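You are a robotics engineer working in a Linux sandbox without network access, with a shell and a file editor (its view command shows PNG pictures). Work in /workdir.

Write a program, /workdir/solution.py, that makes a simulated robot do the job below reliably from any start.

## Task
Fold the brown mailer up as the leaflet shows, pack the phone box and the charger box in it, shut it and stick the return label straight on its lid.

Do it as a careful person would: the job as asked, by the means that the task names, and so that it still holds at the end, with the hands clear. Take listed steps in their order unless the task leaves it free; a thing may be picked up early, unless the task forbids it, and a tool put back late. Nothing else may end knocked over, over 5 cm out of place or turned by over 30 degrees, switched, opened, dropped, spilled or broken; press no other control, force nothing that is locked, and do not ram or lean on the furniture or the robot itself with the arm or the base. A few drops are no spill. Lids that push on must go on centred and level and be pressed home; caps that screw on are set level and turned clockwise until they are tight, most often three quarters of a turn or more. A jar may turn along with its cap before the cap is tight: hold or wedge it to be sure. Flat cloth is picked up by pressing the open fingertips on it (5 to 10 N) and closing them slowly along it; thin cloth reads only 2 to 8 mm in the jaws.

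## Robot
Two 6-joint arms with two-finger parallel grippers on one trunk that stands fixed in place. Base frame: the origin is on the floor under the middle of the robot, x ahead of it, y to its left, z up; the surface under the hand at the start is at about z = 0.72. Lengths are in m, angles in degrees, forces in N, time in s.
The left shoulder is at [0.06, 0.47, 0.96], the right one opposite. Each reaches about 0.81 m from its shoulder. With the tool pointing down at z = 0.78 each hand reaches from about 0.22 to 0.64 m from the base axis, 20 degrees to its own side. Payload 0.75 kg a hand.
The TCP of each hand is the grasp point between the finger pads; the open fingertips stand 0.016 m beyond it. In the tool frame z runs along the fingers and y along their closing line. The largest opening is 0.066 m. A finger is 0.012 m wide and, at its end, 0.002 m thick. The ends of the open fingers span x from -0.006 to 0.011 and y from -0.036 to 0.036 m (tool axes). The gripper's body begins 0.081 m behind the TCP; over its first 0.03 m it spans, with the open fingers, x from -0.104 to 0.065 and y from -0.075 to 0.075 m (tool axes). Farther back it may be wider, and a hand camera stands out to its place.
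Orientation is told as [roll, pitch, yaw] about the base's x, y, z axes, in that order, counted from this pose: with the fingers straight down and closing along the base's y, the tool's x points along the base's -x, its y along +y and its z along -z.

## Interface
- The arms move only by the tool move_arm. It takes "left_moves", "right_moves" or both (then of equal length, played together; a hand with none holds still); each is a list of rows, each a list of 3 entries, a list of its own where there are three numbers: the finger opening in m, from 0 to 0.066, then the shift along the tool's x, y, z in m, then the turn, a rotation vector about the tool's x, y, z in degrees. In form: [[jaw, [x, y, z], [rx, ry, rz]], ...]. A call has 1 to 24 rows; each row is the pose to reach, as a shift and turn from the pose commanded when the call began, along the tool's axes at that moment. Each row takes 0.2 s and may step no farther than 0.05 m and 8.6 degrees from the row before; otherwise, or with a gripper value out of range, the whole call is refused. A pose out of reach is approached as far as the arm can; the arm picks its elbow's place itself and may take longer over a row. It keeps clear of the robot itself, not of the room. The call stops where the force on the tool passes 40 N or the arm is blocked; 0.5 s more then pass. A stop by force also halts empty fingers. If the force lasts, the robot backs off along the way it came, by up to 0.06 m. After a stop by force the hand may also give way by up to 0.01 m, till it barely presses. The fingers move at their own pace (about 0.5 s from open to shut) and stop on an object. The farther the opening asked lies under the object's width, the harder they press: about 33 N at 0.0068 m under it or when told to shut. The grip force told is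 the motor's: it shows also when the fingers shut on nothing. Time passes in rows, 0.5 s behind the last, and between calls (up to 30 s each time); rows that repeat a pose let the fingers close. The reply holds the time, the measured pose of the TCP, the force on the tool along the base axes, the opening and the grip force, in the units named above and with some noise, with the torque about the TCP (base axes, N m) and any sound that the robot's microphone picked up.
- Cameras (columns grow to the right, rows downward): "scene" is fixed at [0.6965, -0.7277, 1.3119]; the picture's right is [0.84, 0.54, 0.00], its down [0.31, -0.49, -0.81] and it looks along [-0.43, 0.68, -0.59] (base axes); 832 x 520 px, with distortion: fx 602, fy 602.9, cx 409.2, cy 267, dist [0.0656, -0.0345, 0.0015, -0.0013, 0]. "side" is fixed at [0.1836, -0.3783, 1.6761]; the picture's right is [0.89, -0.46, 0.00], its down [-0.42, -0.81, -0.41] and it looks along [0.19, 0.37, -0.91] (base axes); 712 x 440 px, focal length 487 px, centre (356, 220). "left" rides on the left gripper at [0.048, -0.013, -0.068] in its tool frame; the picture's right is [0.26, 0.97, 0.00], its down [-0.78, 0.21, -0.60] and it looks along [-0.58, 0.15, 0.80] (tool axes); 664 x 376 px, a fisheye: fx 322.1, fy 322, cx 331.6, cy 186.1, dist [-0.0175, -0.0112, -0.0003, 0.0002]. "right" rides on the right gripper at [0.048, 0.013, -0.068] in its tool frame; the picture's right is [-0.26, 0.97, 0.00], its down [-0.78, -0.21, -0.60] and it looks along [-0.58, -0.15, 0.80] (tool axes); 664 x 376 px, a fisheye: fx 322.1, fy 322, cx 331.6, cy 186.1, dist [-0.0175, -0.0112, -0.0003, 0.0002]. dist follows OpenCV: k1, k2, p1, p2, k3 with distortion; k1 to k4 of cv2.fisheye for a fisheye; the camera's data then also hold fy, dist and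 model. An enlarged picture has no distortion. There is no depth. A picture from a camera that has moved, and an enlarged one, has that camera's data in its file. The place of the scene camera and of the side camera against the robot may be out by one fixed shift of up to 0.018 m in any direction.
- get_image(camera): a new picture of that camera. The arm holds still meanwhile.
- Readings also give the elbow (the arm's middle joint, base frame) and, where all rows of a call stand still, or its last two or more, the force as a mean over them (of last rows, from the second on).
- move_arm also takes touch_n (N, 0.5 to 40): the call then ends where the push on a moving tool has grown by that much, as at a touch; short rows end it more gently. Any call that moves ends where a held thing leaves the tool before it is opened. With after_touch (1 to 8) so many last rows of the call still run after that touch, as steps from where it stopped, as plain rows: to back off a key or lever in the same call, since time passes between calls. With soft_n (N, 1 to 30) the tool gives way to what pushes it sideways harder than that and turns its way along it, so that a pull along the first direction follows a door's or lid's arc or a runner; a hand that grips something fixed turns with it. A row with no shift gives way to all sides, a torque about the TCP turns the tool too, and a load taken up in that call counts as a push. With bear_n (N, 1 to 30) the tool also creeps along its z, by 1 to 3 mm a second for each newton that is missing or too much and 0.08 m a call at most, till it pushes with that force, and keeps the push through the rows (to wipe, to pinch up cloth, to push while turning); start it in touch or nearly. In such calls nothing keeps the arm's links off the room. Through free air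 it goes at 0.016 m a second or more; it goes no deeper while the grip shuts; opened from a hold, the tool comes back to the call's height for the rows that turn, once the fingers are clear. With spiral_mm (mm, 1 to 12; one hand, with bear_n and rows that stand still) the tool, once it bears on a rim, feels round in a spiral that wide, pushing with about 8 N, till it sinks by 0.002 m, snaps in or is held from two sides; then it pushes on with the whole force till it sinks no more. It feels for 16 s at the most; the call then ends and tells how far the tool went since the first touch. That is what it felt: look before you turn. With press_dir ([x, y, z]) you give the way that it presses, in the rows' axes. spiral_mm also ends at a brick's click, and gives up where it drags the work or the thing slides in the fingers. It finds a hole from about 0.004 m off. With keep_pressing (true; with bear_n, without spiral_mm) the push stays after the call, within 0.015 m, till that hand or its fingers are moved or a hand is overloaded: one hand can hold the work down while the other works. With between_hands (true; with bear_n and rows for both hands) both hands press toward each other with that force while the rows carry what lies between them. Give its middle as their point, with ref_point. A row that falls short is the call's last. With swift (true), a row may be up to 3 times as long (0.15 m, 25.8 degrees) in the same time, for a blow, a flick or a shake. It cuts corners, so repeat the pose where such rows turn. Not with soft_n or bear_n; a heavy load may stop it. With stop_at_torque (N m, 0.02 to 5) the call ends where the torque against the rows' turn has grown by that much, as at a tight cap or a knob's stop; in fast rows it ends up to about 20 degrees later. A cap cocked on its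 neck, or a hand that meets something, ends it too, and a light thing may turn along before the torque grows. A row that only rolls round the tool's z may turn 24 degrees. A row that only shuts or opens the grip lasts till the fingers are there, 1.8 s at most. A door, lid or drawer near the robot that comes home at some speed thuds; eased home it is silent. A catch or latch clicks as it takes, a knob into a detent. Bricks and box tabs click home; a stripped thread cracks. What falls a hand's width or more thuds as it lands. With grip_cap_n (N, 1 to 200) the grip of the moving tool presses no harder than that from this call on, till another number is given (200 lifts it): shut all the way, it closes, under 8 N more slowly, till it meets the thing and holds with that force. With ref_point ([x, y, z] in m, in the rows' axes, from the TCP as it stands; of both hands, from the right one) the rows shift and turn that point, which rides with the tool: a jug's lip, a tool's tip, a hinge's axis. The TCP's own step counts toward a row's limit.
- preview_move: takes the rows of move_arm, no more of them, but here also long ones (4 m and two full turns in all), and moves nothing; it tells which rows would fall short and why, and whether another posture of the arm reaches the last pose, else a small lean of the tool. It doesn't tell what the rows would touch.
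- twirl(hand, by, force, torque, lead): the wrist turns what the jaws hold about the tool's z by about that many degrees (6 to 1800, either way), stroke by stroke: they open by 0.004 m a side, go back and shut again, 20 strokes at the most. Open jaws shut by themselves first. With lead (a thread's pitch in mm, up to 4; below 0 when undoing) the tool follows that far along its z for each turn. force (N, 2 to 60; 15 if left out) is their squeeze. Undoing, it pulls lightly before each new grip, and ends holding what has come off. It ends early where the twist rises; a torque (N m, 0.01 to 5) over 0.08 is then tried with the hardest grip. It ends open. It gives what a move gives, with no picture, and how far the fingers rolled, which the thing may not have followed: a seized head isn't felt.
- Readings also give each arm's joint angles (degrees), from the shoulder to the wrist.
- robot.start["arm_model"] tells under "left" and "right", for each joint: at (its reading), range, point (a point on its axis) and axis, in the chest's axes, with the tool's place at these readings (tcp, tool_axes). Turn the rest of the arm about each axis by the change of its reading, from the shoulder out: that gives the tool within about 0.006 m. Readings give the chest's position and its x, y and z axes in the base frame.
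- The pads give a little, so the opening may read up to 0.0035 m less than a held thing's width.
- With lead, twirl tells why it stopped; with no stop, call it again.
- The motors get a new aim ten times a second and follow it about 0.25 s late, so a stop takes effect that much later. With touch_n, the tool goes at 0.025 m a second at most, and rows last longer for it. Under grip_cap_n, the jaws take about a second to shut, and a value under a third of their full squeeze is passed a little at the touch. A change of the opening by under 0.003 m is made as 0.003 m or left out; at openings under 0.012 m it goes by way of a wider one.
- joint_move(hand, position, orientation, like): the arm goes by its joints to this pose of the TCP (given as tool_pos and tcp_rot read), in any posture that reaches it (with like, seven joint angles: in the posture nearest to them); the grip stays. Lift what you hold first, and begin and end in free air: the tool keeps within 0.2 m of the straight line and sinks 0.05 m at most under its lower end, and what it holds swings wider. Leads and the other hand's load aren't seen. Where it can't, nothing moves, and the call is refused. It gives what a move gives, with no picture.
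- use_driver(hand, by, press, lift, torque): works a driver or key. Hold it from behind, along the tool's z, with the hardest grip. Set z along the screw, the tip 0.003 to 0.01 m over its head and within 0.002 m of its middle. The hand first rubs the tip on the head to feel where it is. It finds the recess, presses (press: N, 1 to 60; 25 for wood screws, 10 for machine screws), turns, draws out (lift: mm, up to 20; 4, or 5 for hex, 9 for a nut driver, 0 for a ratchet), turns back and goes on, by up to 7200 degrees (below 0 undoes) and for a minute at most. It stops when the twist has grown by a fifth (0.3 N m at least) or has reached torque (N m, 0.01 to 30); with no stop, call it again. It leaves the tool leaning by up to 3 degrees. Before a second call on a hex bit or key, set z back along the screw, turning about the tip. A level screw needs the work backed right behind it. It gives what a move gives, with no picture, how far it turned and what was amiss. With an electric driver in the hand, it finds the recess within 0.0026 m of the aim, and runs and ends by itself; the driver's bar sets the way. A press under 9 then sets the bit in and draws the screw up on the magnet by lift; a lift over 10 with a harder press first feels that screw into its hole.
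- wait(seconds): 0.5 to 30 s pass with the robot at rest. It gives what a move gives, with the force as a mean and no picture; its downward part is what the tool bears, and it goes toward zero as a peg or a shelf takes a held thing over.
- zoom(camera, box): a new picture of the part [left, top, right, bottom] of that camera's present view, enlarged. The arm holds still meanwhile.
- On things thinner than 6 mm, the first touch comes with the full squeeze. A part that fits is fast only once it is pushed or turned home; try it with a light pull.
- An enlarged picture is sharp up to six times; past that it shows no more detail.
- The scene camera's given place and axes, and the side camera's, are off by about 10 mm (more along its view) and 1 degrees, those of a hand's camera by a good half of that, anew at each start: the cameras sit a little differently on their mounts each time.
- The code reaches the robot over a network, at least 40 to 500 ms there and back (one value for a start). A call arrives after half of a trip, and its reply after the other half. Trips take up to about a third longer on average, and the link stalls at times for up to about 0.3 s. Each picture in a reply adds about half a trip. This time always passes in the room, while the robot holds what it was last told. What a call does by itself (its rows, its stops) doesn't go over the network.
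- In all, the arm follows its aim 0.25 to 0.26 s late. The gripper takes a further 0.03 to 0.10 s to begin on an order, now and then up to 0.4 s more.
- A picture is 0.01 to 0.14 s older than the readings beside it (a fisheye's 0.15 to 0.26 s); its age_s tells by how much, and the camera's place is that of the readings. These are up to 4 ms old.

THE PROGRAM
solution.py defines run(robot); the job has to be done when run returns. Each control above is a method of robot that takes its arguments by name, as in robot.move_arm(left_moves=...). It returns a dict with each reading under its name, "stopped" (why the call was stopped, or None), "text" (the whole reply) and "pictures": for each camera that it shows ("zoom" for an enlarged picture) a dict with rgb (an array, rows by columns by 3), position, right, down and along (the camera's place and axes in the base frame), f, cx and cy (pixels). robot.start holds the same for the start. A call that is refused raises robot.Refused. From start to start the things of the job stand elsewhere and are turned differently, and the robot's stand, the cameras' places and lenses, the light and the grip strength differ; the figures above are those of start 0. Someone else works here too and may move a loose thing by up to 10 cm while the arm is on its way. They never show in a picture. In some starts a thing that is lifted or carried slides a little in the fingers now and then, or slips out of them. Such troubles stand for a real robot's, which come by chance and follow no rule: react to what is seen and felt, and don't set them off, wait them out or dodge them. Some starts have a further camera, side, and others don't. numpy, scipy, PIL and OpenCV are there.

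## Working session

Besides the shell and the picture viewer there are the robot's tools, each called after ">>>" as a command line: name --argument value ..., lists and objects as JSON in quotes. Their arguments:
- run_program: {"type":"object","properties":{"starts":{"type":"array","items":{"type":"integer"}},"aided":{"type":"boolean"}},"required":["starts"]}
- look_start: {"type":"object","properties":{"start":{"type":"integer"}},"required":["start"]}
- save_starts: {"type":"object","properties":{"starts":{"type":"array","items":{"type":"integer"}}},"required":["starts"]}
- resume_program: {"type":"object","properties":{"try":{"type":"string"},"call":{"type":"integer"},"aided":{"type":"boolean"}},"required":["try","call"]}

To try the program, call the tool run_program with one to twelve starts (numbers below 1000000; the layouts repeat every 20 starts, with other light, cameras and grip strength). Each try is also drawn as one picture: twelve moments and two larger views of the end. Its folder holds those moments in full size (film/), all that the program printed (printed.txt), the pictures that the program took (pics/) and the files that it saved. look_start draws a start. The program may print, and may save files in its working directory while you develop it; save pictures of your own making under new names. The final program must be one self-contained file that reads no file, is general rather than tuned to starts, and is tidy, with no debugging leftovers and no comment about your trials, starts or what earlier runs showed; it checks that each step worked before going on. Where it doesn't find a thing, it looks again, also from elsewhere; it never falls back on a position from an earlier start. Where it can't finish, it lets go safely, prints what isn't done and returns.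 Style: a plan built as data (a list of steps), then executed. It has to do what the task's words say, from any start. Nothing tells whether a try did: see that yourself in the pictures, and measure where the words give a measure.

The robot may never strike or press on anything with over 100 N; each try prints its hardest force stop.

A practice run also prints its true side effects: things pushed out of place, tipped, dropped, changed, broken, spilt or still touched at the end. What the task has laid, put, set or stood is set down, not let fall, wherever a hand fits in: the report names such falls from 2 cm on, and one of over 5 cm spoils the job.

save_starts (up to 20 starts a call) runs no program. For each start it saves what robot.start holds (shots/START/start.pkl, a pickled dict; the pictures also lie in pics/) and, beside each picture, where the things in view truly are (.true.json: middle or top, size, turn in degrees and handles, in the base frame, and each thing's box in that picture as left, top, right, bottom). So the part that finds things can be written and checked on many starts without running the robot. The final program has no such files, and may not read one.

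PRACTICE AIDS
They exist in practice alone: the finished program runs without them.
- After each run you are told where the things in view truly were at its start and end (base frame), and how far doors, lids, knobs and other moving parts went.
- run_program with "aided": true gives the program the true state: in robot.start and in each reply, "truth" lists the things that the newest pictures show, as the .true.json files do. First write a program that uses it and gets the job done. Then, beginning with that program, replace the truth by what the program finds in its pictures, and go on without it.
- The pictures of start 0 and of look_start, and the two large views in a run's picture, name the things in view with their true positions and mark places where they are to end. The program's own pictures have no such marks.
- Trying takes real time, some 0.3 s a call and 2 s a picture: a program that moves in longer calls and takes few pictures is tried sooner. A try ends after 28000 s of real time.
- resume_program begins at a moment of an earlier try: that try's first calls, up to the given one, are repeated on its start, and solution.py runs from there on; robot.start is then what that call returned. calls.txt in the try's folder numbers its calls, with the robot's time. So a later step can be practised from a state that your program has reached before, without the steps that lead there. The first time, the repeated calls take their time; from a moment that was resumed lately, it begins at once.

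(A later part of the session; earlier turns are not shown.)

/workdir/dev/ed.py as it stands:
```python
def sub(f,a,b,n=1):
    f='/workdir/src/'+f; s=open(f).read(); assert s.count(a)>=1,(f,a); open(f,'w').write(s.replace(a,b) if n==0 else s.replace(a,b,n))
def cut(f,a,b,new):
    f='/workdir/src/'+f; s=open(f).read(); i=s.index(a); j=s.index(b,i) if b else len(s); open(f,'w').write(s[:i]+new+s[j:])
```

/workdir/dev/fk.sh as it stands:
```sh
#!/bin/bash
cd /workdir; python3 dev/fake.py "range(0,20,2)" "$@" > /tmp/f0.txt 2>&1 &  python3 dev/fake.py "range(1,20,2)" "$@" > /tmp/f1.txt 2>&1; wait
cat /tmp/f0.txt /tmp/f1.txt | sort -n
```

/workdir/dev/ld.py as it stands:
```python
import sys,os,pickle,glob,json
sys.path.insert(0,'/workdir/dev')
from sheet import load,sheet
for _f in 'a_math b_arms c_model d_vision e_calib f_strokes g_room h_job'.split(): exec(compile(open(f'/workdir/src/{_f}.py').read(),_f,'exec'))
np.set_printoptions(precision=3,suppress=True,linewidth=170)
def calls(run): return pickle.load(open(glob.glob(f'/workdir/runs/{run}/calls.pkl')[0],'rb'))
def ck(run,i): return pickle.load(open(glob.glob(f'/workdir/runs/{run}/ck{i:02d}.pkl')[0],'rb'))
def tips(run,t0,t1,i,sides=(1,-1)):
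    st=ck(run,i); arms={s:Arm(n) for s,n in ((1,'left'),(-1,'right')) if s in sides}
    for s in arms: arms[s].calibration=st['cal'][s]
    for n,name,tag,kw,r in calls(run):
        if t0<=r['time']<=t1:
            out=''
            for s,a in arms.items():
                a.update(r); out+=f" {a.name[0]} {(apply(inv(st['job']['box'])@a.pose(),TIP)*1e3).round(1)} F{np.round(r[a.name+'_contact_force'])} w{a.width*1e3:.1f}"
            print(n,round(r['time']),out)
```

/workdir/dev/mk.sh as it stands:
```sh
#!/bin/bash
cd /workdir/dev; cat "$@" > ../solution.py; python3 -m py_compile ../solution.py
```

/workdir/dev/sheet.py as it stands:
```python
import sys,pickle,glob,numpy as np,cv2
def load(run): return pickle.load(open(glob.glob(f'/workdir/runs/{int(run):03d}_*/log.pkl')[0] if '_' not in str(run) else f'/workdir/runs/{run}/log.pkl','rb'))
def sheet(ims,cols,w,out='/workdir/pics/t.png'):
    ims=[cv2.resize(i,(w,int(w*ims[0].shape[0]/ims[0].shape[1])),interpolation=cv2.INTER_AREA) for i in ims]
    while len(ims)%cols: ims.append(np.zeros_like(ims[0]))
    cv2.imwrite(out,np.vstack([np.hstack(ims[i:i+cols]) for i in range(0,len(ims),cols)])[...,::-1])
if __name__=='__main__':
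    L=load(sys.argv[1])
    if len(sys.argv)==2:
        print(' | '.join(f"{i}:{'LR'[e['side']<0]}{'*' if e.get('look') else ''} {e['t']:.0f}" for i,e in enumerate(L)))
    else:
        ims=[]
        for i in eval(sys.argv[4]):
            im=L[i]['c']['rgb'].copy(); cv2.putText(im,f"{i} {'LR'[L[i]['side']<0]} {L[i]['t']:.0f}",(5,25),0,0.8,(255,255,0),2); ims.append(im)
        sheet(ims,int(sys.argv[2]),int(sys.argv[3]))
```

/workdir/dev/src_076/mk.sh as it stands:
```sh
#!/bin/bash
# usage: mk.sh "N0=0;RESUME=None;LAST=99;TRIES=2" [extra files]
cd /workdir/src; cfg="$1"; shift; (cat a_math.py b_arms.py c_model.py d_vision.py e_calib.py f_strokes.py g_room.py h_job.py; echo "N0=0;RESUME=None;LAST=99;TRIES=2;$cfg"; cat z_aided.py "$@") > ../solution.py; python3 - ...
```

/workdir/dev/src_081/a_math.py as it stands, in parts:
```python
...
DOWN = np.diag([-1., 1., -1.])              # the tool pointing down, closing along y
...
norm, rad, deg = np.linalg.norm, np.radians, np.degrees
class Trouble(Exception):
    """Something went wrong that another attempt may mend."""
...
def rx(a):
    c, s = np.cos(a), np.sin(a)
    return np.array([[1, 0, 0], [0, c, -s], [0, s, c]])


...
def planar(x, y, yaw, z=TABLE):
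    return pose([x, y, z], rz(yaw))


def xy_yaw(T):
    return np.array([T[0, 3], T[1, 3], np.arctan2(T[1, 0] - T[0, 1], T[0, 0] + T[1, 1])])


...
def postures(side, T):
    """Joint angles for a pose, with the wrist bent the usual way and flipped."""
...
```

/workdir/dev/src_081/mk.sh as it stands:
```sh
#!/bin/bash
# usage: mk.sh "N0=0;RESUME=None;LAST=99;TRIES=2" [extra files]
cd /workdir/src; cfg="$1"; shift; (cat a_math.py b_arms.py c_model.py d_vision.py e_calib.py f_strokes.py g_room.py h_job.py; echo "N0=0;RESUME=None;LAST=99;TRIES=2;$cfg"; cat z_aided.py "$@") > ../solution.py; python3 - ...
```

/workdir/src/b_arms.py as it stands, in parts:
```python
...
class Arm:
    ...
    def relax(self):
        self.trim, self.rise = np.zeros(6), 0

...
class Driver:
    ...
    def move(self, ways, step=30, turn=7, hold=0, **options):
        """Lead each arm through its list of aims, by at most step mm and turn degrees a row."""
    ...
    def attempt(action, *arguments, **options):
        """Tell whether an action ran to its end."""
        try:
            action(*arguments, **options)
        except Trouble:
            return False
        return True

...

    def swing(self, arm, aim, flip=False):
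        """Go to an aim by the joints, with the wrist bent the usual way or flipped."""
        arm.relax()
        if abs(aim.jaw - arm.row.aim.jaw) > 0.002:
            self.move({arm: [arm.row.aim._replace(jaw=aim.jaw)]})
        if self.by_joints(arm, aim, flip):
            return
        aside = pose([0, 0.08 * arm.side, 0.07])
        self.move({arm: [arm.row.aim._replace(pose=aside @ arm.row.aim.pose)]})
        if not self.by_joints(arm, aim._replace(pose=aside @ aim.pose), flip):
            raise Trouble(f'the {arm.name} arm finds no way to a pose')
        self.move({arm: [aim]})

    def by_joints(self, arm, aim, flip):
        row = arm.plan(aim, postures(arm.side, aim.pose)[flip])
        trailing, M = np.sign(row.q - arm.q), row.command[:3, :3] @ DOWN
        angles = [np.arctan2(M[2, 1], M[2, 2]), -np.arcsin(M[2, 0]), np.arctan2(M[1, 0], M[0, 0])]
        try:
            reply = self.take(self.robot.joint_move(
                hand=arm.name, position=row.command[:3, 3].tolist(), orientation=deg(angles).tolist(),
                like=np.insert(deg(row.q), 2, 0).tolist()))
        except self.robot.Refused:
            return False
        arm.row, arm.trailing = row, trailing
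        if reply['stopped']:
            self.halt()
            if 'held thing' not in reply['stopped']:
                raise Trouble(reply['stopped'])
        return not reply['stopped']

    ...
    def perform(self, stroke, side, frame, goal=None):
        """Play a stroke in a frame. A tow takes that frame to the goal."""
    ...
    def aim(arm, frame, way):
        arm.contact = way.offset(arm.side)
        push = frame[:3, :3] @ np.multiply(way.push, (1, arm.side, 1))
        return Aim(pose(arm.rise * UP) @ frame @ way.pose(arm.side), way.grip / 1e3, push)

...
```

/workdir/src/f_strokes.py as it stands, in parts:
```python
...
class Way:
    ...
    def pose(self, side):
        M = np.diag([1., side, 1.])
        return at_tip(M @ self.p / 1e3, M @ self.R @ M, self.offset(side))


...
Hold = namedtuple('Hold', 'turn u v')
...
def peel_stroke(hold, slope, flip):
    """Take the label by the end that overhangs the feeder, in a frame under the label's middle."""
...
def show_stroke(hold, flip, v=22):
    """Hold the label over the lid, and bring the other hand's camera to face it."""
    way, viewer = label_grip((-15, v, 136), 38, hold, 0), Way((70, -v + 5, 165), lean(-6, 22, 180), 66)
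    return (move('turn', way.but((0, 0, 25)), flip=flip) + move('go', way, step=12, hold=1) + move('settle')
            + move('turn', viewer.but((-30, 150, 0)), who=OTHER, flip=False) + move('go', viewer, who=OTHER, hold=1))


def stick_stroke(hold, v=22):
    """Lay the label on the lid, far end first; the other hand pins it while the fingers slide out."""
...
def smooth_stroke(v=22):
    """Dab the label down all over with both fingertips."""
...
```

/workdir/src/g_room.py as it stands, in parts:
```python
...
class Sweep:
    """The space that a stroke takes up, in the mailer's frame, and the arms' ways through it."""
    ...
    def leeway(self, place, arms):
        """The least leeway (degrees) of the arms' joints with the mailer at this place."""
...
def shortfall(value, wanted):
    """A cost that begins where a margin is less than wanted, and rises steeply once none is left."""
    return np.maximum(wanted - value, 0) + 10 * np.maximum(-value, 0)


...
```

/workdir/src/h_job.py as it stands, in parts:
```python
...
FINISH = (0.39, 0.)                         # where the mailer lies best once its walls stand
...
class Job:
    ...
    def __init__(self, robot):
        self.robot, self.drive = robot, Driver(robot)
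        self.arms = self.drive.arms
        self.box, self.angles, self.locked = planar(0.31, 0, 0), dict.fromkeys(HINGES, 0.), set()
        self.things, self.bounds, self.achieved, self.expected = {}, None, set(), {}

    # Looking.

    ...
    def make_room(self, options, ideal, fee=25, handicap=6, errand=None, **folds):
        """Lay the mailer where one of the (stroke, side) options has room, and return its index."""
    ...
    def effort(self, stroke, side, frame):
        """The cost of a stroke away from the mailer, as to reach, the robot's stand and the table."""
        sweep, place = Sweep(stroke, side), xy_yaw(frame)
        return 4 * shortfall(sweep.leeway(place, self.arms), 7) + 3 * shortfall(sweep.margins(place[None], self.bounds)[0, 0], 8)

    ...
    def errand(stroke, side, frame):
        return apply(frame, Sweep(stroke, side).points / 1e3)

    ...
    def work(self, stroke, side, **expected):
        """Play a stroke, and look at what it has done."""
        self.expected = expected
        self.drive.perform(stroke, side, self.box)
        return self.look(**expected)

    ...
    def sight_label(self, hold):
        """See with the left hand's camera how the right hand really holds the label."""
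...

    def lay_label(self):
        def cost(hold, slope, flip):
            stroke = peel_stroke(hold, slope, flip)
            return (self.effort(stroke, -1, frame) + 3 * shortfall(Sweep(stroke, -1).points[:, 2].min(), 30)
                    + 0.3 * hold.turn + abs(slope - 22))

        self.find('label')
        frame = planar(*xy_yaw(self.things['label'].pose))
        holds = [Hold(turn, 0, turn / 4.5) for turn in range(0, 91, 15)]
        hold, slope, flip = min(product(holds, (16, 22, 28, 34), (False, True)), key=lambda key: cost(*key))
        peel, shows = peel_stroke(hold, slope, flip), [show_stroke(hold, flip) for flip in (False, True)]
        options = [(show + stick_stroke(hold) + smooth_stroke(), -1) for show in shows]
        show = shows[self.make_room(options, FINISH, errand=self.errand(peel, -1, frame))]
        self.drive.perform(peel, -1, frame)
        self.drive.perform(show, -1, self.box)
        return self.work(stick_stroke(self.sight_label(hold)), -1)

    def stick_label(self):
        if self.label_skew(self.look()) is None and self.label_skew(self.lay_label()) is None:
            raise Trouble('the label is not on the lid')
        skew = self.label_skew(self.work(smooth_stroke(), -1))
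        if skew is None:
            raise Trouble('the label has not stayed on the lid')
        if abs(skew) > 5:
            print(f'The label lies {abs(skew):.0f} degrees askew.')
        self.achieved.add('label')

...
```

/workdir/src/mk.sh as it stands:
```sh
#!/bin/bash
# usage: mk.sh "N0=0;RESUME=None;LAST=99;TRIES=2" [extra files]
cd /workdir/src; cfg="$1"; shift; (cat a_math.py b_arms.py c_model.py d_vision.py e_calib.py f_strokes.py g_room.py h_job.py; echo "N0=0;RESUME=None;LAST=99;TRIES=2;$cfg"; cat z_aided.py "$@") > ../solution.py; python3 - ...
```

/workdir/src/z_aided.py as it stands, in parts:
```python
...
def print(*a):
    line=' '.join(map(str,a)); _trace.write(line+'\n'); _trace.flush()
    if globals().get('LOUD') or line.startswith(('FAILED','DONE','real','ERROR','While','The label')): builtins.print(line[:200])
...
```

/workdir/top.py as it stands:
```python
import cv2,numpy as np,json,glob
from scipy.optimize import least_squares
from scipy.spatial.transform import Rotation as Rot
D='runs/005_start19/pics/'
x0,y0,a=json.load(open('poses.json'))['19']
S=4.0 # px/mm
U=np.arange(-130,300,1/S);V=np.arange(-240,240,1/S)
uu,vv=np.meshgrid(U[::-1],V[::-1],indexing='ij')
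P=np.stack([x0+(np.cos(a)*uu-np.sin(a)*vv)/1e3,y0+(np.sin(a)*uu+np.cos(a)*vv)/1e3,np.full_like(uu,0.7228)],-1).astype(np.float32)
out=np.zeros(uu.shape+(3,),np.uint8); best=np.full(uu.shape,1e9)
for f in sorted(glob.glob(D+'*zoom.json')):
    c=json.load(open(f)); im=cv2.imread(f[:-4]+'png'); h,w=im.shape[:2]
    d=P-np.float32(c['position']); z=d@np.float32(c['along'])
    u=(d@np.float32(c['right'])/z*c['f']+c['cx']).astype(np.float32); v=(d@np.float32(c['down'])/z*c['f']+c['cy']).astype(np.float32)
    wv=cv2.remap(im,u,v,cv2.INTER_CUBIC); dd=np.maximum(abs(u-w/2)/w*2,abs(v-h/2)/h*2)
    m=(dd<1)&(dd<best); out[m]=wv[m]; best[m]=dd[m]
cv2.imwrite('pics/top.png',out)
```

>>> resume_program --try "084_start1" --call 370 --aided true

```text
start 1: the program ran to its end; ended at 922 s after 173 calls; force stops 0; side effects: none; picture: runs/089_start1/film.png
truly, at the start (base frame, m): brown mailer middle [0.282, -0.057, 0.721], turned -65.0 degrees; phone box middle [0.543, 0.197, 0.729], turned -96.0 degrees; brown mailer inside top [0.286, -0.055, 0.723], turned -65.0 degrees; charger box middle [0.353, 0.224, 0.729], turned -21.0 degrees; return label middle [0.373, -0.357, 0.795], turned -66.0 degrees; label feeder middle [0.412, -0.34, 0.757], turned -66.0 degrees; brown mailer right inner wall middle [0.363, -0.233, 0.721], turned to 0.0 degrees (shut 90.0, open 0.0); brown mailer right wall top middle [0.349, -0.203, 0.721], turned to 0.0 degrees (shut 90.0, open 0.0); brown mailer right back ear middle [0.409, -0.131, 0.721], turned to 0.0 degrees (shut 90.0, open 0.0); brown mailer right outer wall middle [0.336, -0.173, 0.721], turned to -0.0 degrees (shut 90.0, open 0.0); brown mailer left back ear middle [0.309, 0.087, 0.721], turned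 to 0.0 degrees (shut 90.0, open 0.0); brown mailer left lid wing middle [0.392, 0.113, 0.721], turned to 0.0 degrees (shut 90.0, open 0.0); brown mailer right lid wing middle [0.483, -0.084, 0.721], turned to 0.0 degrees (shut 90.0, open 0.0); brown mailer left outer wall middle [0.228, 0.059, 0.721], turned to -0.0 degrees (shut 90.0, open 0.0); brown mailer left wall top middle [0.215, 0.089, 0.721], turned to 0.0 degrees (shut 90.0, open 0.0); brown mailer left inner wall middle [0.201, 0.118, 0.721], turned to 0.0 degrees (shut 90.0, open 0.0)
truly, at the end (base frame, m): brown mailer middle [0.372, 0.053, 0.721], turned -98.0 degrees; phone box middle [0.543, 0.197, 0.729], turned -96.0 degrees; brown mailer inside top [0.376, 0.053, 0.723], turned -98.0 degrees; charger box middle [0.255, 0.233, 0.729], turned -21.0 degrees; return label middle [0.373, -0.357, 0.795], turned -66.0 degrees; brown mailer right lid wing middle [0.415, -0.062, 0.836], turned to 0.8 degrees (shut 90.0, open 0.0); brown mailer left lid wing middle [0.445, 0.153, 0.836], turned to -1.1 degrees (shut 90.0, open 0.0); brown mailer left wall top middle [0.385, 0.148, 0.78], turned to 91.5 degrees (shut 90.0, open 0.0); brown mailer right wall top middle [0.36, -0.041, 0.781], turned to 89.5 degrees (shut 90.0, open 0.0); brown mailer left outer wall middle [0.385, 0.151, 0.751], turned to 89.5 degrees (shut 90.0, open 0.0); brown mailer right outer wall middle [0.359, -0.044, 0.751], turned to 89.5 degrees (shut 90.0, open 0.0); brown mailer left inner wall middle [0.384, 0.144, 0.751], turned to 87.8 degrees (shut 90.0, open 0.0); brown mailer left front ear middle [0.353, 0.152, 0.75], turned to 89.5 degrees (shut 90.0, open 0.0); brown mailer left back ear middle [0.416, 0.143, 0.75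], turned to 89.5 degrees (shut 90.0, open 0.0); brown mailer right inner wall middle [0.36, -0.037, 0.752], turned to 89.8 degrees (shut 90.0, open 0.0); brown mailer right back ear middle [0.391, -0.045, 0.75], turned to 89.5 degrees (shut 90.0, open 0.0)
truly, parts that move: brown mailer right inner wall turns from 90 (shut) to 0 (open) degrees: 0 at the start, 0 to 108.4 on the way, 89.8 at the end; brown mailer right wall top turns from 90 (shut) to 0 (open) degrees: 0 at the start, 0 to 100.2 on the way, 89.5 at the end; brown mailer right back ear turns from 90 (shut) to 0 (open) degrees: 0 at the start, 0 to 90.6 on the way, 89.5 at the end; brown mailer right outer wall turns from 90 (shut) to 0 (open) degrees: -0 at the start, -0 to 90.5 on the way, 89.5 at the end; brown mailer left back ear turns from 90 (shut) to 0 (open) degrees: 0 at the start, 0 to 110.9 on the way, 89.5 at the end; brown mailer left lid wing turns from 90 (shut) to 0 (open) degrees: 0 at the start, -1.2 to 0 on the way, -1.1 at the end; brown mailer right lid wing turns from 90 (shut) to 0 (open) degrees: 0 at the start, 0 to 0.9 on the way, 0.8 at the end; brown mailer left outer wall turns from 90 (shut) to 0 (open) degrees: -0 at the start, -0 to 91.6 on the way, 89.5 at the end
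DONE @ 543
real 172
```

```bash
cd /workdir; ls runs | tail -4; for r in $(ls runs | tail -2); do echo == $r; cat runs/$r/trace.txt; done
```

```text
086_start18
087_start1
088_start18
089_start1
== 088_start18
8 lift the left side @488
  plan 3 opt0 [0.348 0.011] 3 tow=None gap 28 margin 17 lee 10 things 4
  828s #0 outerL=48 | moved [0 1] 0  topL!7
9 roll the left side over @515
  plan 3 opt0 [0.348 0.013] 3 tow=None gap 55 margin 30 lee 11 things 4
   ! 873 heard: click, click
  892s #2 back_earL=89 outerL=93 topL=98 innerL=87 | moved [1 1] 0  topL!81 innerL!98
  916s #4  | moved [-1  4] 0 
10 lift the right side @565
  plan 35 opt0 [0.345 0.03 ] 0 tow=0 gap 22 margin 24 lee 8 things 4
  942s #6 topL=90 | moved [-3  1] 0 
  plan 9 opt0 [0.343 0.031] 0 tow=None gap 23 margin 21 lee 8 things 4
  988s #8 outerR=44 | moved [2 0] 0 
11 roll the right side over @611
  plan 9 opt0 [0.345 0.031] -0 tow=None gap 53 margin 24 lee 8 things 4
   ! 1034 heard: click, click
   refused joint_move it found no way there; nothing moved
  1056s #10 back=90 front_earR=84 outerR=92 topR=88 innerR=100 | moved [ 1 -3] 0 
  1083s #12  | moved [-1 -1] 0  innerR!90
DONE @ 666
settles [2.1 1.9 0.7]
real 167
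== 089_start1
8 lift the left side @371
  plan 9 opt0 [0.395 0.041] 9 tow=None gap 38 margin 36 lee 6 things 4
  671s #0 outerL=48 | moved [0 0] 0  topL!8
9 roll the left side over @397
  plan 9 opt0 [0.395 0.042] 9 tow=None gap 75 margin 72 lee 6 things 4
   ! 718 heard: click, click
  736s #2 front_earL=82 back_earL=85 outerL=92 topL=89 innerL=99 | moved [0 0] 0  topL!81 front_earL!90
  761s #4  | moved [-1  3] 0  front_earL!90 innerL!88
10 lift the right side @448
  plan 39 opt0 [0.37 0.05] -8 tow=0 gap 22 margin 14 lee 11 things 4
  792s #6 front=90 front_earL=90 back_earL=90 innerL=90 | moved [-2  1] 0 
  plan 13 opt0 [0.369 0.051] -8 tow=None gap 24 margin 13 lee 11 things 4
  835s #8 back_earR=84 outerR=44 | moved [ 1 -1] -1 
11 roll the right side over @495
  plan 12 opt0 [0.37 0.05] -9 tow=None gap 73 margin 46 lee 10 things 4
   ! 879 heard: click, click
  898s #10 back=90 front_earR=84 outerR=92 topR=103 innerR=83 | moved [ 2 -2] 0  topR!82 innerR!98
  922s #12  | moved [0 0] 0  topR!90
DONE @ 543
settles [1.8 2.1 0.9]
real 172
```

```bash
cd /workdir; sed -n '/^16 /,$p' runs/084_start17/trace.txt; cat > dev/t1.py <<'EOF'
exec(open('/workdir/dev/ld.py').read())
for n,name,tag,kw,r in calls('084_start17'):
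    if 860<=n<=900:
        print(n,name,round(r['time']),{k:(np.round(v,3) if k in('position','orientation','like') else v) for k,v in kw.items() if 'moves' not in k}, 'R',np.round(r['right_tool_pos'],3),np.round(r['right_joint angles']), 'L', np.round(r['left_tool_pos'],2))
EOF
python3 dev/t1.py; grep -n -i "refus" runs/084_start17/calls.txt | head; sed -n '880,890p' runs/084_start17/calls.txt | cut -c1-300
```

```text
16 stick the label on @855
  1366s #93  | moved [0 0] 0 
    in box: stuck label 0.36 [-83. -15.] -65.1
    skew None
  plan 3 opt0 [ 0.389 -0.004] 9 tow=None gap 63 margin 32 lee 14 things 2
While trying to stick the label on: the right arm finds no way to a pose
    at [('stick_label', 2012), ('lay_label', 2008), ('perform', 442)] call 875 t 1389 #96
  1396s #98  | moved [0 0] 0 
  1399s #100  | moved [-1  0] 0 
    in box: stuck label 0.35 [-82. -13.] -65.6
    skew None
While trying to stick the label on: the label is not to be seen
    at [('stick_label', 2012), ('lay_label', 2000), ('find', 1685)] call 912 t 1427 #109
  1431s #111  | moved [0 0] 0 
  1434s #113  | moved [0 0] 0 
    in box: stuck label 0.33 [-78. -14.] -62.8
    skew None
While trying to stick the label on: the label is not to be seen
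    at [('stick_label', 2012), ('lay_label', 2000), ('find', 1685)] call 948 t 1461 #122
  1466s #124  | moved [0 0] 0 
FAILED stick the label on
settles [2.  1.9 0.9]
real 900
861 joint_move 1368 {'hand': 'right', 'position': array([ 0.433, -0.248,  0.977]), 'orientation': array([ -1.02 ,   1.269, 103.364]), 'like': array([ 31.18 ,  15.807,   0.   ,  86.318,  -1.403,  78.467, -71.346])} R [ 0.431 -0.252  0.959] [ 31.  17.   0.  86.  -2.  78. -72.] L [0.36 0.23 0.9 ]
862 joint_move 1369 {'hand': 'right', 'position': array([ 0.299, -0.371,  0.975]), 'orientation': array([-1.483,  0.15 , 27.64 ]), 'like': array([ 23.312, -16.669,   0.   , 124.829,  -1.411,  72.516,  -3.314])} R [ 0.298 -0.371  0.971] [ 24. -16.   0. 124.  -2.  73.  -4.] L [0.36 0.23 0.9 ]
863 wait 1370 {'seconds': 0.6} R [ 0.298 -0.371  0.97 ] [ 24. -16.   0. 124.  -2.  72.  -4.] L [0.36 0.23 0.9 ]
865 joint_move 1373 {'hand': 'right', 'position': array([ 0.434, -0.25 ,  0.977]), 'orientation': array([ -1.02 ,   1.269, 103.088]), 'like': array([ 31.18 ,  15.807,   0.   ,  86.318,  -1.403,  78.467, -71.346])} R [ 0.432 -0.254  0.97 ] [ 31.  16.   0.  86.  -2.  78. -71.] L [0.36 0.23 0.9 ]
866 move_arm 1374 {} R [ 0.43  -0.25   0.969] [ 31.  16.   0.  86.  -1.  79. -71.] L [0.36 0.23 0.9 ]
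867 joint_move 1377 {'hand': 'right', 'position': array([ 0.33 , -0.384,  0.883]), 'orientation': array([ 71.262,   7.172, -36.024]), 'like': array([-23.787,  11.793,   0.   , 157.212,  96.231,  69.615, -70.179])} R [ 0.328 -0.383  0.88 ] [-23.  13.   0. 156.  96.  70. -71.] L [0.36 0.23 0.9 ]
868 move_arm 1379 {} R [ 0.327 -0.385  0.802] [-24.  38.   0. 153. 104.  73. -92.] L [0.36 0.23 0.9 ]
869 move_arm 1380 {} R [ 0.328 -0.384  0.803] [-24.  38.   0. 153. 104.  74. -92.] L [0.36 0.23 0.9 ]
870 move_arm 1381 {} R [ 0.326 -0.384  0.804] [-24.  38.   0. 153. 103.  74. -93.] L [0.36 0.23 0.9 ]
871 move_arm 1383 {} R [ 0.342 -0.363  0.804] [-16.  37.   0. 152. 110.  74. -90.] L [0.36 0.23 0.9 ]
872 move_arm 1384 {} R [ 0.344 -0.362  0.809] [-16.  36.   0. 152. 111.  75. -91.] L [0.36 0.23 0.9 ]
873 move_arm 1386 {} R [ 0.34  -0.361  0.829] [-16.  30.   0. 154. 109.  73. -85.] L [0.36 0.23 0.9 ]
874 move_arm 1388 {} R [ 0.34  -0.361  0.893] [-16.   9.   0. 156. 102.  67. -67.] L [0.36 0.23 0.9 ]
875 move_arm 1389 {} R [ 0.343 -0.444  0.96 ] [-36.  -5.   0. 147.  76.  76. -43.] L [0.36 0.23 0.9 ]
876 wait 1390 {'seconds': 0.6} R [ 0.342 -0.443  0.961] [-36.  -5.   0. 147.  76.  76. -42.] L [0.36 0.23 0.9 ]
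879 joint_move 1391 {'hand': 'left', 'position': array([0.361, 0.231, 0.909]), 'orientation': array([  5.073,   0.877, -86.924]), 'like': array([ 40.319,   9.54 ,   0.   , 109.057,  -4.647,  59.632, -43.767])} R [ 0.343 -0.444  0.961] [-36.  -5.   0. 147.  76.  76. -42.] L [0.36 0.23 0.9 ]
880 move_arm 1392 {} R [ 0.342 -0.444  0.96 ] [-36.  -4.   0. 146.  76.  76. -42.] L [0.36 0.23 0.9 ]
881 joint_move 1395 {'hand': 'right', 'position': array([ 0.434, -0.248,  0.912]), 'orientation': array([ -0.967,   1.197, 103.558]), 'like': array([ 31.179,  19.553,   0.   ,  93.728,  -1.403,  67.323, -71.344])} R [ 0.43  -0.252  0.904] [ 31.  20.   0.  94.  -2.  68. -71.] L [0.36 0.23 0.9 ]
882 wait 1396 {'seconds': 0.6} R [ 0.43  -0.252  0.904] [ 31.  20.   0.  94.  -2.  68. -71.] L [0.36 0.23 0.9 ]
885 joint_move 1397 {'hand': 'left', 'position': array([0.359, 0.233, 0.907]), 'orientation': array([  4.731,   1.205, -86.932]), 'like': array([ 40.259,   9.489,   0.   , 109.129,  -4.647,  59.611, -43.827])} R [ 0.43  -0.252  0.904] [ 31.  20.   0.  94.  -2.  68. -71.] L [0.36 0.23 0.9 ]
886 joint_move 1398 {'hand': 'right', 'position': array([ 0.434, -0.247,  0.912]), 'orientation': array([ -0.969,   1.196, 103.652]), 'like': array([ 31.236,  19.598,   0.   ,  93.658,  -1.403,  67.348, -71.287])} R [ 0.43  -0.252  0.904] [ 31.  20.   0.  93.  -2.  68. -71.] L [0.36 0.23 0.9 ]
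887 wait 1399 {'seconds': 0.6} R [ 0.431 -0.252  0.904] [ 31.  20.   0.  93.  -2.  68. -71.] L [0.36 0.23 0.9 ]
890 joint_move 1401 {'hand': 'right', 'position': array([ 0.433, -0.248,  0.977]), 'orientation': array([ -1.02 ,   1.268, 103.365]), 'like': array([ 31.215,  15.726,   0.   ,  86.436,  -1.403,  78.43 , -71.311])} R [ 0.43  -0.252  0.959] [ 31.  17.   0.  86.  -2.  78. -71.] L [0.36 0.23 0.9 ]
891 joint_move 1403 {'hand': 'right', 'position': array([ 0.299, -0.372,  0.975]), 'orientation': array([-1.483,  0.151, 27.602]), 'like': array([ 23.274, -16.688,   0.   , 124.846,  -1.411,  72.519,  -3.314])} R [ 0.298 -0.371  0.971] [ 24. -16.   0. 124.  -2.  73.  -4.] L [0.36 0.23 0.9 ]
892 wait 1404 {'seconds': 0.6} R [ 0.298 -0.371  0.971] [ 24. -16.   0. 124.  -2.  73.  -4.] L [0.36 0.23 0.9 ]
894 joint_move 1406 {'hand': 'right', 'position': array([ 0.376, -0.296,  0.976]), 'orientation': array([-1.512, -0.205, 33.688]), 'like': array([ 29.58 ,   2.264,   0.   , 104.682,  -1.405,  73.685,  -3.372])} R [ 0.372 -0.3    0.969] [ 30.   2.   0. 105.  -2.  74.  -4.] L [0.36 0.23 0.9 ]
895 wait 1407 {'seconds': 0.6} R [ 0.373 -0.299  0.969] [ 30.   2.   0. 105.  -2.  74.  -4.] L [0.36 0.23 0.9 ]
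897 joint_move 1409 {'hand': 'right', 'position': array([ 0.254, -0.373,  0.975]), 'orientation': array([-1.481,  0.29 , 31.903]), 'like': array([ 27.627, -24.958,   0.   , 131.548,  -1.407,  74.105,  -3.304])} R [ 0.254 -0.372  0.973] [ 28. -24.   0. 130.  -2.  74.  -4.] L [0.36 0.23 0.9 ]
898 wait 1410 {'seconds': 0.6} R [ 0.254 -0.373  0.973] [ 28. -24.   0. 131.  -2.  74.  -4.] L [0.36 0.23 0.9 ]
900 joint_move 1413 {'hand': 'right', 'position': array([ 0.478, -0.332,  0.977]), 'orientation': array([-1.573, -0.493, 22.906]), 'like': array([18.934, 16.918,  0.   , 84.674, -1.414, 78.994, -3.368])} R [ 0.474 -0.332  0.969] [19. 17.  0. 85. -2. 79. -4.] L [0.36 0.23 0.9 ]
880 1392.5 s move_arm
881 1394.8 s joint_move
882 1396.0 s wait
883 1396.0 s get_image
884 1396.1 s get_image
885 1397.2 s joint_move
886 1398.0 s joint_move
887 1399.2 s wait
888 1399.2 s get_image
889 1399.3 s get_image
890 1401.0 s joint_move
```

```bash
cd /workdir; cat > dev/t1.py <<'EOF'
exec(open('/workdir/dev/ld.py').read())
for run in ('084_start17','084_start10'):
    st=ck(run,16); box=st['job']['box']; print(run,xy_yaw(box), xy_yaw(st['things']['label'][0]))
    for turn in (0,15,30,45,60):
        hold=Hold(turn,0,turn/4.5)
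        w=show_stroke(hold,False)[0].ways[0]
        T=box@w.pose(-1)
        print(turn,T[:3,3].round(3),[ (deg(q).round(),round(leeway(q))) for q in postures(-1,T)])
    C=calls(run); 
    for n,name,tag,kw,r in C:
        if 'label' in tag and name=='joint_move' and kw['hand']=='right' and abs(kw['orientation'][0])>40: print(n,np.round(kw['position'],3),np.round(kw['like']))
EOF
python3 dev/t1.py
```

```text
084_start17 [ 0.389 -0.004  0.157] [ 0.378 -0.334  0.394]
0 [ 0.365 -0.033  0.894] [(array([  70.,   29.,   97.,  -69.,   48., -162.]), 18), (array([ 70.,  29.,  97., 111., -48.,  18.]), 41)]
15 [ 0.367 -0.04   0.893] [(array([  65.,   23.,  110.,  -89.,   29., -145.]), 24), (array([ 65.,  23., 110.,  91., -29.,  35.]), 24)]
30 [ 0.37  -0.047  0.892] [(array([  58.,   20.,  118., -145.,   19.,  -96.]), 14), (array([ 58.,  20., 118.,  35., -19.,  84.]), 14)]
45 [ 0.373 -0.053  0.89 ] [(array([ 49.,  21., 122., 158.,  29., -47.]), 24), (array([ 49.,  21., 122., -22., -29., 133.]), 24)]
60 [ 0.377 -0.057  0.888] [(array([ 41.,  27., 120., 133.,  47., -31.]), 42), (array([ 41.,  27., 120., -47., -47., 149.]), 31)]
867 [ 0.33  -0.384  0.883] [-24.  12.   0. 157.  96.  70. -70.]
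084_start10 [ 0.389  0.002 -0.026] [ 0.442 -0.276 -0.317]
0 [ 0.361 -0.022  0.892] [(array([  72.,   35.,   87.,  -62.,   59., -162.]), 18), (array([ 72.,  35.,  87., 118., -59.,  18.]), 35)]
15 [ 0.362 -0.03   0.892] [(array([  69.,   27.,  103.,  -77.,   41., -148.]), 32), (array([ 69.,  27., 103., 103., -41.,  32.]), 36)]
30 [ 0.363 -0.037  0.89 ] [(array([  64.,   22.,  114., -112.,   27., -117.]), 22), (array([ 64.,  22., 114.,  68., -27.,  63.]), 22)]
45 [ 0.365 -0.043  0.888] [(array([  57.,   22.,  122., -168.,   28.,  -69.]), 14), (array([ 57.,  22., 122.,  12., -28., 111.]), 23)]
60 [ 0.368 -0.048  0.886] [(array([ 48.,  26., 124., 157.,  43., -44.]), 25), (array([ 48.,  26., 124., -23., -43., 136.]), 38)]
819 [ 0.377 -0.237  0.896] [  64.   20.    0.  130.  -90.   68. -120.]
828 [ 0.361 -0.01   0.911] [  73.   35.    0.   87.  -65.   61. -160.]
```

```bash
cd /workdir; cat > dev/t2.py <<'EOF'
exec(open('/workdir/dev/ed.py').read())
cut('b_arms.py','    def swing(','    def by_joints(','''    def swing(self, arm, aim, flip=False):
        """Go to an aim by the joints, with the wrist bent the usual way or flipped; if need be, by a detour."""
        def by_the_side():
            return self.by_joints(arm, aim._replace(pose=aside @ aim.pose), flip)

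        arm.relax()
        if abs(aim.jaw - arm.row.aim.jaw) > 0.002:
            self.move({arm: [arm.row.aim._replace(jaw=aim.jaw)]})
        if self.by_joints(arm, aim, flip):
            return
        aside = pose([0, 0.08 * arm.side, 0.07])
        self.move({arm: [arm.row.aim._replace(pose=aside @ arm.row.aim.pose)]})
        detours = [pose((0.36, 0.32 * arm.side, 0.99), R @ DOWN) for R in (np.eye(3), rx(-arm.side * rad(50)))]
        while not by_the_side():
            if not detours:
                raise Trouble(f'the {arm.name} arm finds no way to a pose')
            self.by_joints(arm, aim._replace(pose=detours.pop(0)), False)
        self.move({arm: [aim]})

''')
sub('b_arms.py','''        def by_the_side():
            return self.by_joints(arm, aim._replace(pose=aside @ aim.pose), flip)

''','')
sub('b_arms.py','while not by_the_side():','while not self.by_joints(arm, aim._replace(pose=aside @ aim.pose), flip):')
cut('h_job.py','    def lay_label(','    def stick_label(','''    def peel_label(self):
        def cost(hold, slope, flip):
            stroke = peel_stroke(hold, slope, flip)
            return (self.effort(stroke, -1, frame) + 3 * shortfall(Sweep(stroke, -1).points[:, 2].min(), 30)
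                    + 0.3 * hold.turn + abs(slope - 22))

        frame = planar(*xy_yaw(self.things['label'].pose))
        holds = [Hold(turn, 0, turn / 4.5) for turn in range(0, 91, 15)]
        hold, slope, flip = min(product(holds, (16, 22, 28, 34), (False, True)), key=lambda key: cost(*key))
        peel = peel_stroke(hold, slope, flip)
        options = [(show_stroke(hold, flip) + stick_stroke(hold) + smooth_stroke(), -1) for flip in (False, True)]
        self.flips = [(False, True), (True, False)][self.make_room(options, FINISH, errand=self.errand(peel, -1, frame))]
        self.hold = hold
        self.drive.perform(peel, -1, frame)

    def lay_label(self):
        """Take the label from the feeder, unless it still clings to the fingers, and lay it on the lid."""
        if self.drive.attempt(self.find, 'label'):
            self.peel_label()
        if not any(self.drive.attempt(self.drive.perform, show_stroke(self.hold, flip), -1, self.box)
                   for flip in self.flips):
            raise Trouble('the label cannot be brought to the lid')
        return self.work(stick_stroke(self.sight_label(self.hold)), -1)

''')
sub('h_job.py',"        self.things, self.bounds, self.achieved, self.expected = {}, None, set(), {}\n","        self.things, self.bounds, self.achieved, self.expected = {}, None, set(), {}\n        self.hold, self.flips = None, ()\n")
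EOF
python3 dev/t2.py; cd src; python3 - <<'EOF'
import numpy as np
exec(open('/workdir/dev/ld.py').read())
for s in (1,-1):
  for R in (np.eye(3), rx(-s * rad(50)), rx(s*rad(50))):
    T=pose((0.36,0.32*s,0.99),R@DOWN); print(s,T[:3,2].round(2),deg(postures(s,T)[0]).round())
EOF
cat ../dev/fake.py | head -80
```

```text
1 [ 0.  0. -1.] [ 27.  -3. 107.  -0.  76.  27.]
1 [ 0.   -0.77 -0.64] [ -1.  -4. 123.  54.  72. -23.]
1 [ 0.    0.77 -0.64] [ 45.  18.  94. -34. 106.  47.]
-1 [ 0.  0. -1.] [ 27.  -3. 107.   0.  76.  27.]
-1 [ 0.    0.77 -0.64] [ -1.  -4. 123.  54.  72. -23.]
-1 [ 0.   -0.77 -0.64] [ 45.  18.  94. -34. 106.  47.]
"a perfect robot with a scripted mailer, to catch plain bugs and to see the plans"
import sys,os,json,glob,time,traceback
exec(open('/workdir/dev/ld.py').read())
class Refused(Exception): pass
class Fake:
    Refused=Refused
    def __init__(s): s.q={n:postures(g,pose([0.38,0.17*g,0.96],DOWN))[0] for n,g in SIDES.items()}; s.T={n:fk(g,s.q[n]) for n,g in SIDES.items()}; s.w={n:0.066 for n in SIDES}; s.t=0; s.held=0.003; s.start=s.wait(0)
    def wait(s,seconds):
        s.t+=seconds; r=dict(time=s.t,text='',stopped=None)
        for n,g in SIDES.items():
            q=s.q[n]+sag(g,s.q[n]); T=fk(g,q); M=T[:3,:3]@DOWN
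            r.update({n+'_tool_pos':T[:3,3],n+'_tcp_rot':deg([np.arctan2(M[2,1],M[2,2]),-np.arcsin(M[2,0]),np.arctan2(M[1,0],M[0,0])]),n+'_joint angles':np.insert(deg(q),2,0),n+'_gripper_width':s.w[n] or s.held,n+'_grasp_force':0})
        return r
    def move_arm(s,**kw):
        for n,g in SIDES.items():
            rows=kw.get(n+'_moves'); T0=s.T[n]
            for j,p,r in rows or[]:
                T=T0@pose(p,rot(rad(r))); d,a=apart(T,s.T[n]); assert d<0.05 and a<8.6 and len(rows)<=24
                s.T[n]=T; s.q[n]=ik(g,T,s.q[n]); s.w[n]=j; k=len(rows)
        return s.wait(0.2*k+0.8)
    def joint_move(s,hand,position,orientation,like):
        a=rad(orientation); s.T[hand]=pose(position,rz(a[2])@ry(a[1])@rx(a[0])@DOWN); s.q[hand]=ik(SIDES[hand],s.T[hand],rad(like)[[0,1,3,4,5,6]]); return s.wait(3)
def layout(s):
    d={}
    for f in glob.glob(f'/workdir/shots/{s}/pics/*.true.json'):
        for t in json.load(open(f))['things']: d[t['name']]=t
    th={n:planar(*d[k]['centre'][:2],rad(d[k]['yaw']+(90 if n=='label' else 0)),TABLE+SIZES[n][2]) for n,k in(('phone','phone box'),('charger','charger box'),('label','return label'))}
    return json.load(open('/workdir/poses.json'))[str(s)],th
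EFFECT=[{},{},dict(front=88),dict(back=88),dict(innerL=14),dict(innerR=14),dict(front_earR=90,back_earR=90),dict(front_earL=90,back_earL=90),dict(outerL=48),dict(outerL=90,topL=90,innerL=90),dict(outerR=48),dict(outerR=90,topR=90,innerR=90),{},{},dict(lid=66,wingL=88,wingR=88),dict(lid=48,tuck=59),dict(lid=74,tuck=99),dict(lid=91,tuck=88),{}]
_best=Planner.best
def best(self,sweeps,tows,now,*a):
    r=_best(self,sweeps,tows,now,*a); _,k,place,tow=r; w=sweeps[k]; cost=self.cost(w,place,a[0])
    if len(self.things)<len(job.things): return r
    if tow is not None: c=self.tow(tows,now,place)[0]; out.append(f'T{tow}'+f'!{c:.0f}'*int(c>10))
    else: out.append(f'[{cost:.0f} o{k} {place[0]*1e3:.0f},{place[1]*1e3:.0f},{deg(place[2]):.0f} g{w.clearance(place[None],self.things)[0]:.0f} m{w.margins(place[None],self.bounds)[0].min():.0f}{"PFRL"[w.margins(place[None],self.bounds)[0].argmin()]} l{w.leeway(place,self.arms):.0f}]' if cost>LIM else '')
    return r
Planner.best=best; LIM=int(sys.argv[2]) if len(sys.argv)>2 else 30; LAST=int(sys.argv[3]) if len(sys.argv)>3 else 99
Job.look=lambda self,**k:[self.lookout(g) for g in(1,-1)]; Job.find=lambda self,n:0; Job.sight_box=lambda s,n:s.grasp(n); Job.sight_label=lambda s,h:h
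Driver.do_feel=Driver.do_arrive=Driver.settle=Driver.do_ground=Driver.do_if=lambda *a,**k:0
def flip(a,b):
    st=[0]
    def f(*_): st[0]^=1; return a if st[0] else b
    return f
Job.is_packed=flip(False,True); _sk=[None,0,0]; Job.label_skew=lambda *a:_sk.append(_sk.pop(0)) or _sk[-1]
def work(self,stroke,side,**ex):
    self.drive.perform(stroke,side,self.box); self.look(); self.angles.update(ex)
Job.work=work
_sl=Job.slide
def slide(self,n,d):
    out.append(f'S{n[0]}({d[0]*1e3:.0f},{d[1]*1e3:.0f})'); _sl(self,n,d)
Job.slide=slide
for L in eval(sys.argv[1]):
    f=Fake(); job=Job(f); p,th=layout(L); job.box=planar(*p); out=[]; t0=time.time()
    for n,T in th.items(): job.note(n,T)
    job.find_things()
    for i,step in list(enumerate(PLAN))[2:LAST+1]:
        out.append(f' {i}:')
        try: step.act(job,*step.arguments)
        except Trouble as e: out.append(f'TROUBLE {e} {[(x.name,x.lineno) for x in traceback.extract_tb(e.__traceback__)][1:3]}')
        job.angles.update(EFFECT[i])
    print(f'{L:2d} cpu {time.time()-t0:.0f}',re.sub(r' \d+:(T\d+)*(?= |$)','',''.join(out)),'| tows',''.join(out).count('T'),flush=True)
```

```bash
cd /workdir; nproc; time ./dev/fk.sh 35; cat dev/top.py | head -40
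```

```text
2
 0 cpu 28  12:T0[82 o0 405,20,8 g56 m6P l0] 13:T0T0[41 o0 445,10,0 g72 m45P l3] | tows 8
 1 cpu 22  3:T0!112Sc(-120,-0)T0 13:Sc(67,0) | tows 7
 2 cpu 19  3:T0Sp(20,30)T0[80 o0 325,-10,0 g2 m14P l-0] | tows 7
 3 cpu 23  2:T2!28 6:T0[44 o0 405,170,4 g22 m47F l4] 10:T0[41 o0 350,110,-4 g12 m15P l7] | tows 6
 4 cpu 18  13:T0[39 o0 405,30,8 g99 m6P l8] | tows 8
 5 cpu 14  | tows 6
 6 cpu 17  6:T0[44 o1 330,-30,-12 g2 m8P l18] | tows 5
 7 cpu 14  | tows 5
 8 cpu 19  3:[81 o0 330,10,-12 g4 m9P l-0]Sc(-160,-0)T0 13:Sc(78,0) | tows 4
 9 cpu 15  | tows 5
10 cpu 17  13:Sc(-58,40)T0T0 | tows 8
11 cpu 17  | tows 4
12 cpu 14  | tows 6
13 cpu 21  3:T0[36 o0 330,50,-16 g8 m5P l9] 6:T0!58Sc(-170,-0)T0 13:Sc(57,0) | tows 8
14 cpu 17  3:T1[43 o0 330,60,8 g2 m9P l16] | tows 9
15 cpu 13  | tows 5
16 cpu 11  | tows 4
17 cpu 24  3:T0!44Sc(-150,-0)T0[44 o1 320,30,-4 g2 m5P l9] 13:Sc(76,0) | tows 8
18 cpu 21  3:T0!71Sc(-110,-0)T0[86 o2 320,-30,-8 g2 m-1P l13] 12:T0[112 o0 400,-30,16 g28 m6P l-1] 13:Sc(75,0)T0 | tows 8
19 cpu 16  3:T0Sp(70,-0)T0 | tows 8
import sys
src=open('/workdir/dev/fake.py').read(); cases=eval(sys.argv[1]); sys.argv=sys.argv[:1]; exec(src[:src.index('for L in eval')])
ims=[]; _b2=Planner.best; seen=[]
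def best2(self,sweeps,tows,now,*a): r=_b2(self,sweeps,tows,now,*a); seen.append((self,sweeps[r[1]],r[2])); return r
Planner.best=best2
for L,K in cases:
    f=Fake(); job=Job(f); p,th=layout(L); job.box=planar(*p); out=[]
    for n,T in th.items(): job.note(n,T)
    job.find_things()
    for i,step in list(enumerate(PLAN))[2:K+1]:
        try: step.act(job,*step.arguments)
        except Trouble: pass
        job.angles.update(EFFECT[i])
    pl,w,place=seen[-1]; im=np.full((280,460,3),255,np.uint8); px=lambda P:np.int32(np.c_[(0.46-P[:,1])*500,(0.7-P[:,0])*500]); B=planar(*place)
    for pts,c in((w.points[w.points[:,2]<84],(255,220,160)),(w.points[w.points[:,2]<27],(255,0,0)),(w.card[w.card[:,2]<27],(120,80,30))):
        q=px(apply(B,pts/1e3)); q=q[(q[:,0]>=0)&(q[:,0]<460)&(q[:,1]>=0)&(q[:,1]<280)]; im[q[:,1],q[:,0]]=c
    for t in pl.things: cv2.polylines(im,[px(t.rim()[:-1])],True,(0,0,255),2)
    for x in(PLATFORM_X,FAR_X): im[int((0.7-x)*500)]=0
    for y in job.bounds[:2]: im[:,np.clip(int((0.46-y)*500),0,459)]=(0,160,0)
    cv2.putText(im,f'{L}:{K}',(3,18),0,0.6,(0,0,0),2); ims.append(im)
sheet(ims,3,460)
real	3m0.492s
user	5m39.716s
sys	0m15.366s
```

```bash
cd /workdir/src; ./mk.sh "TRIES=4"
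```

```text
(no output)
```

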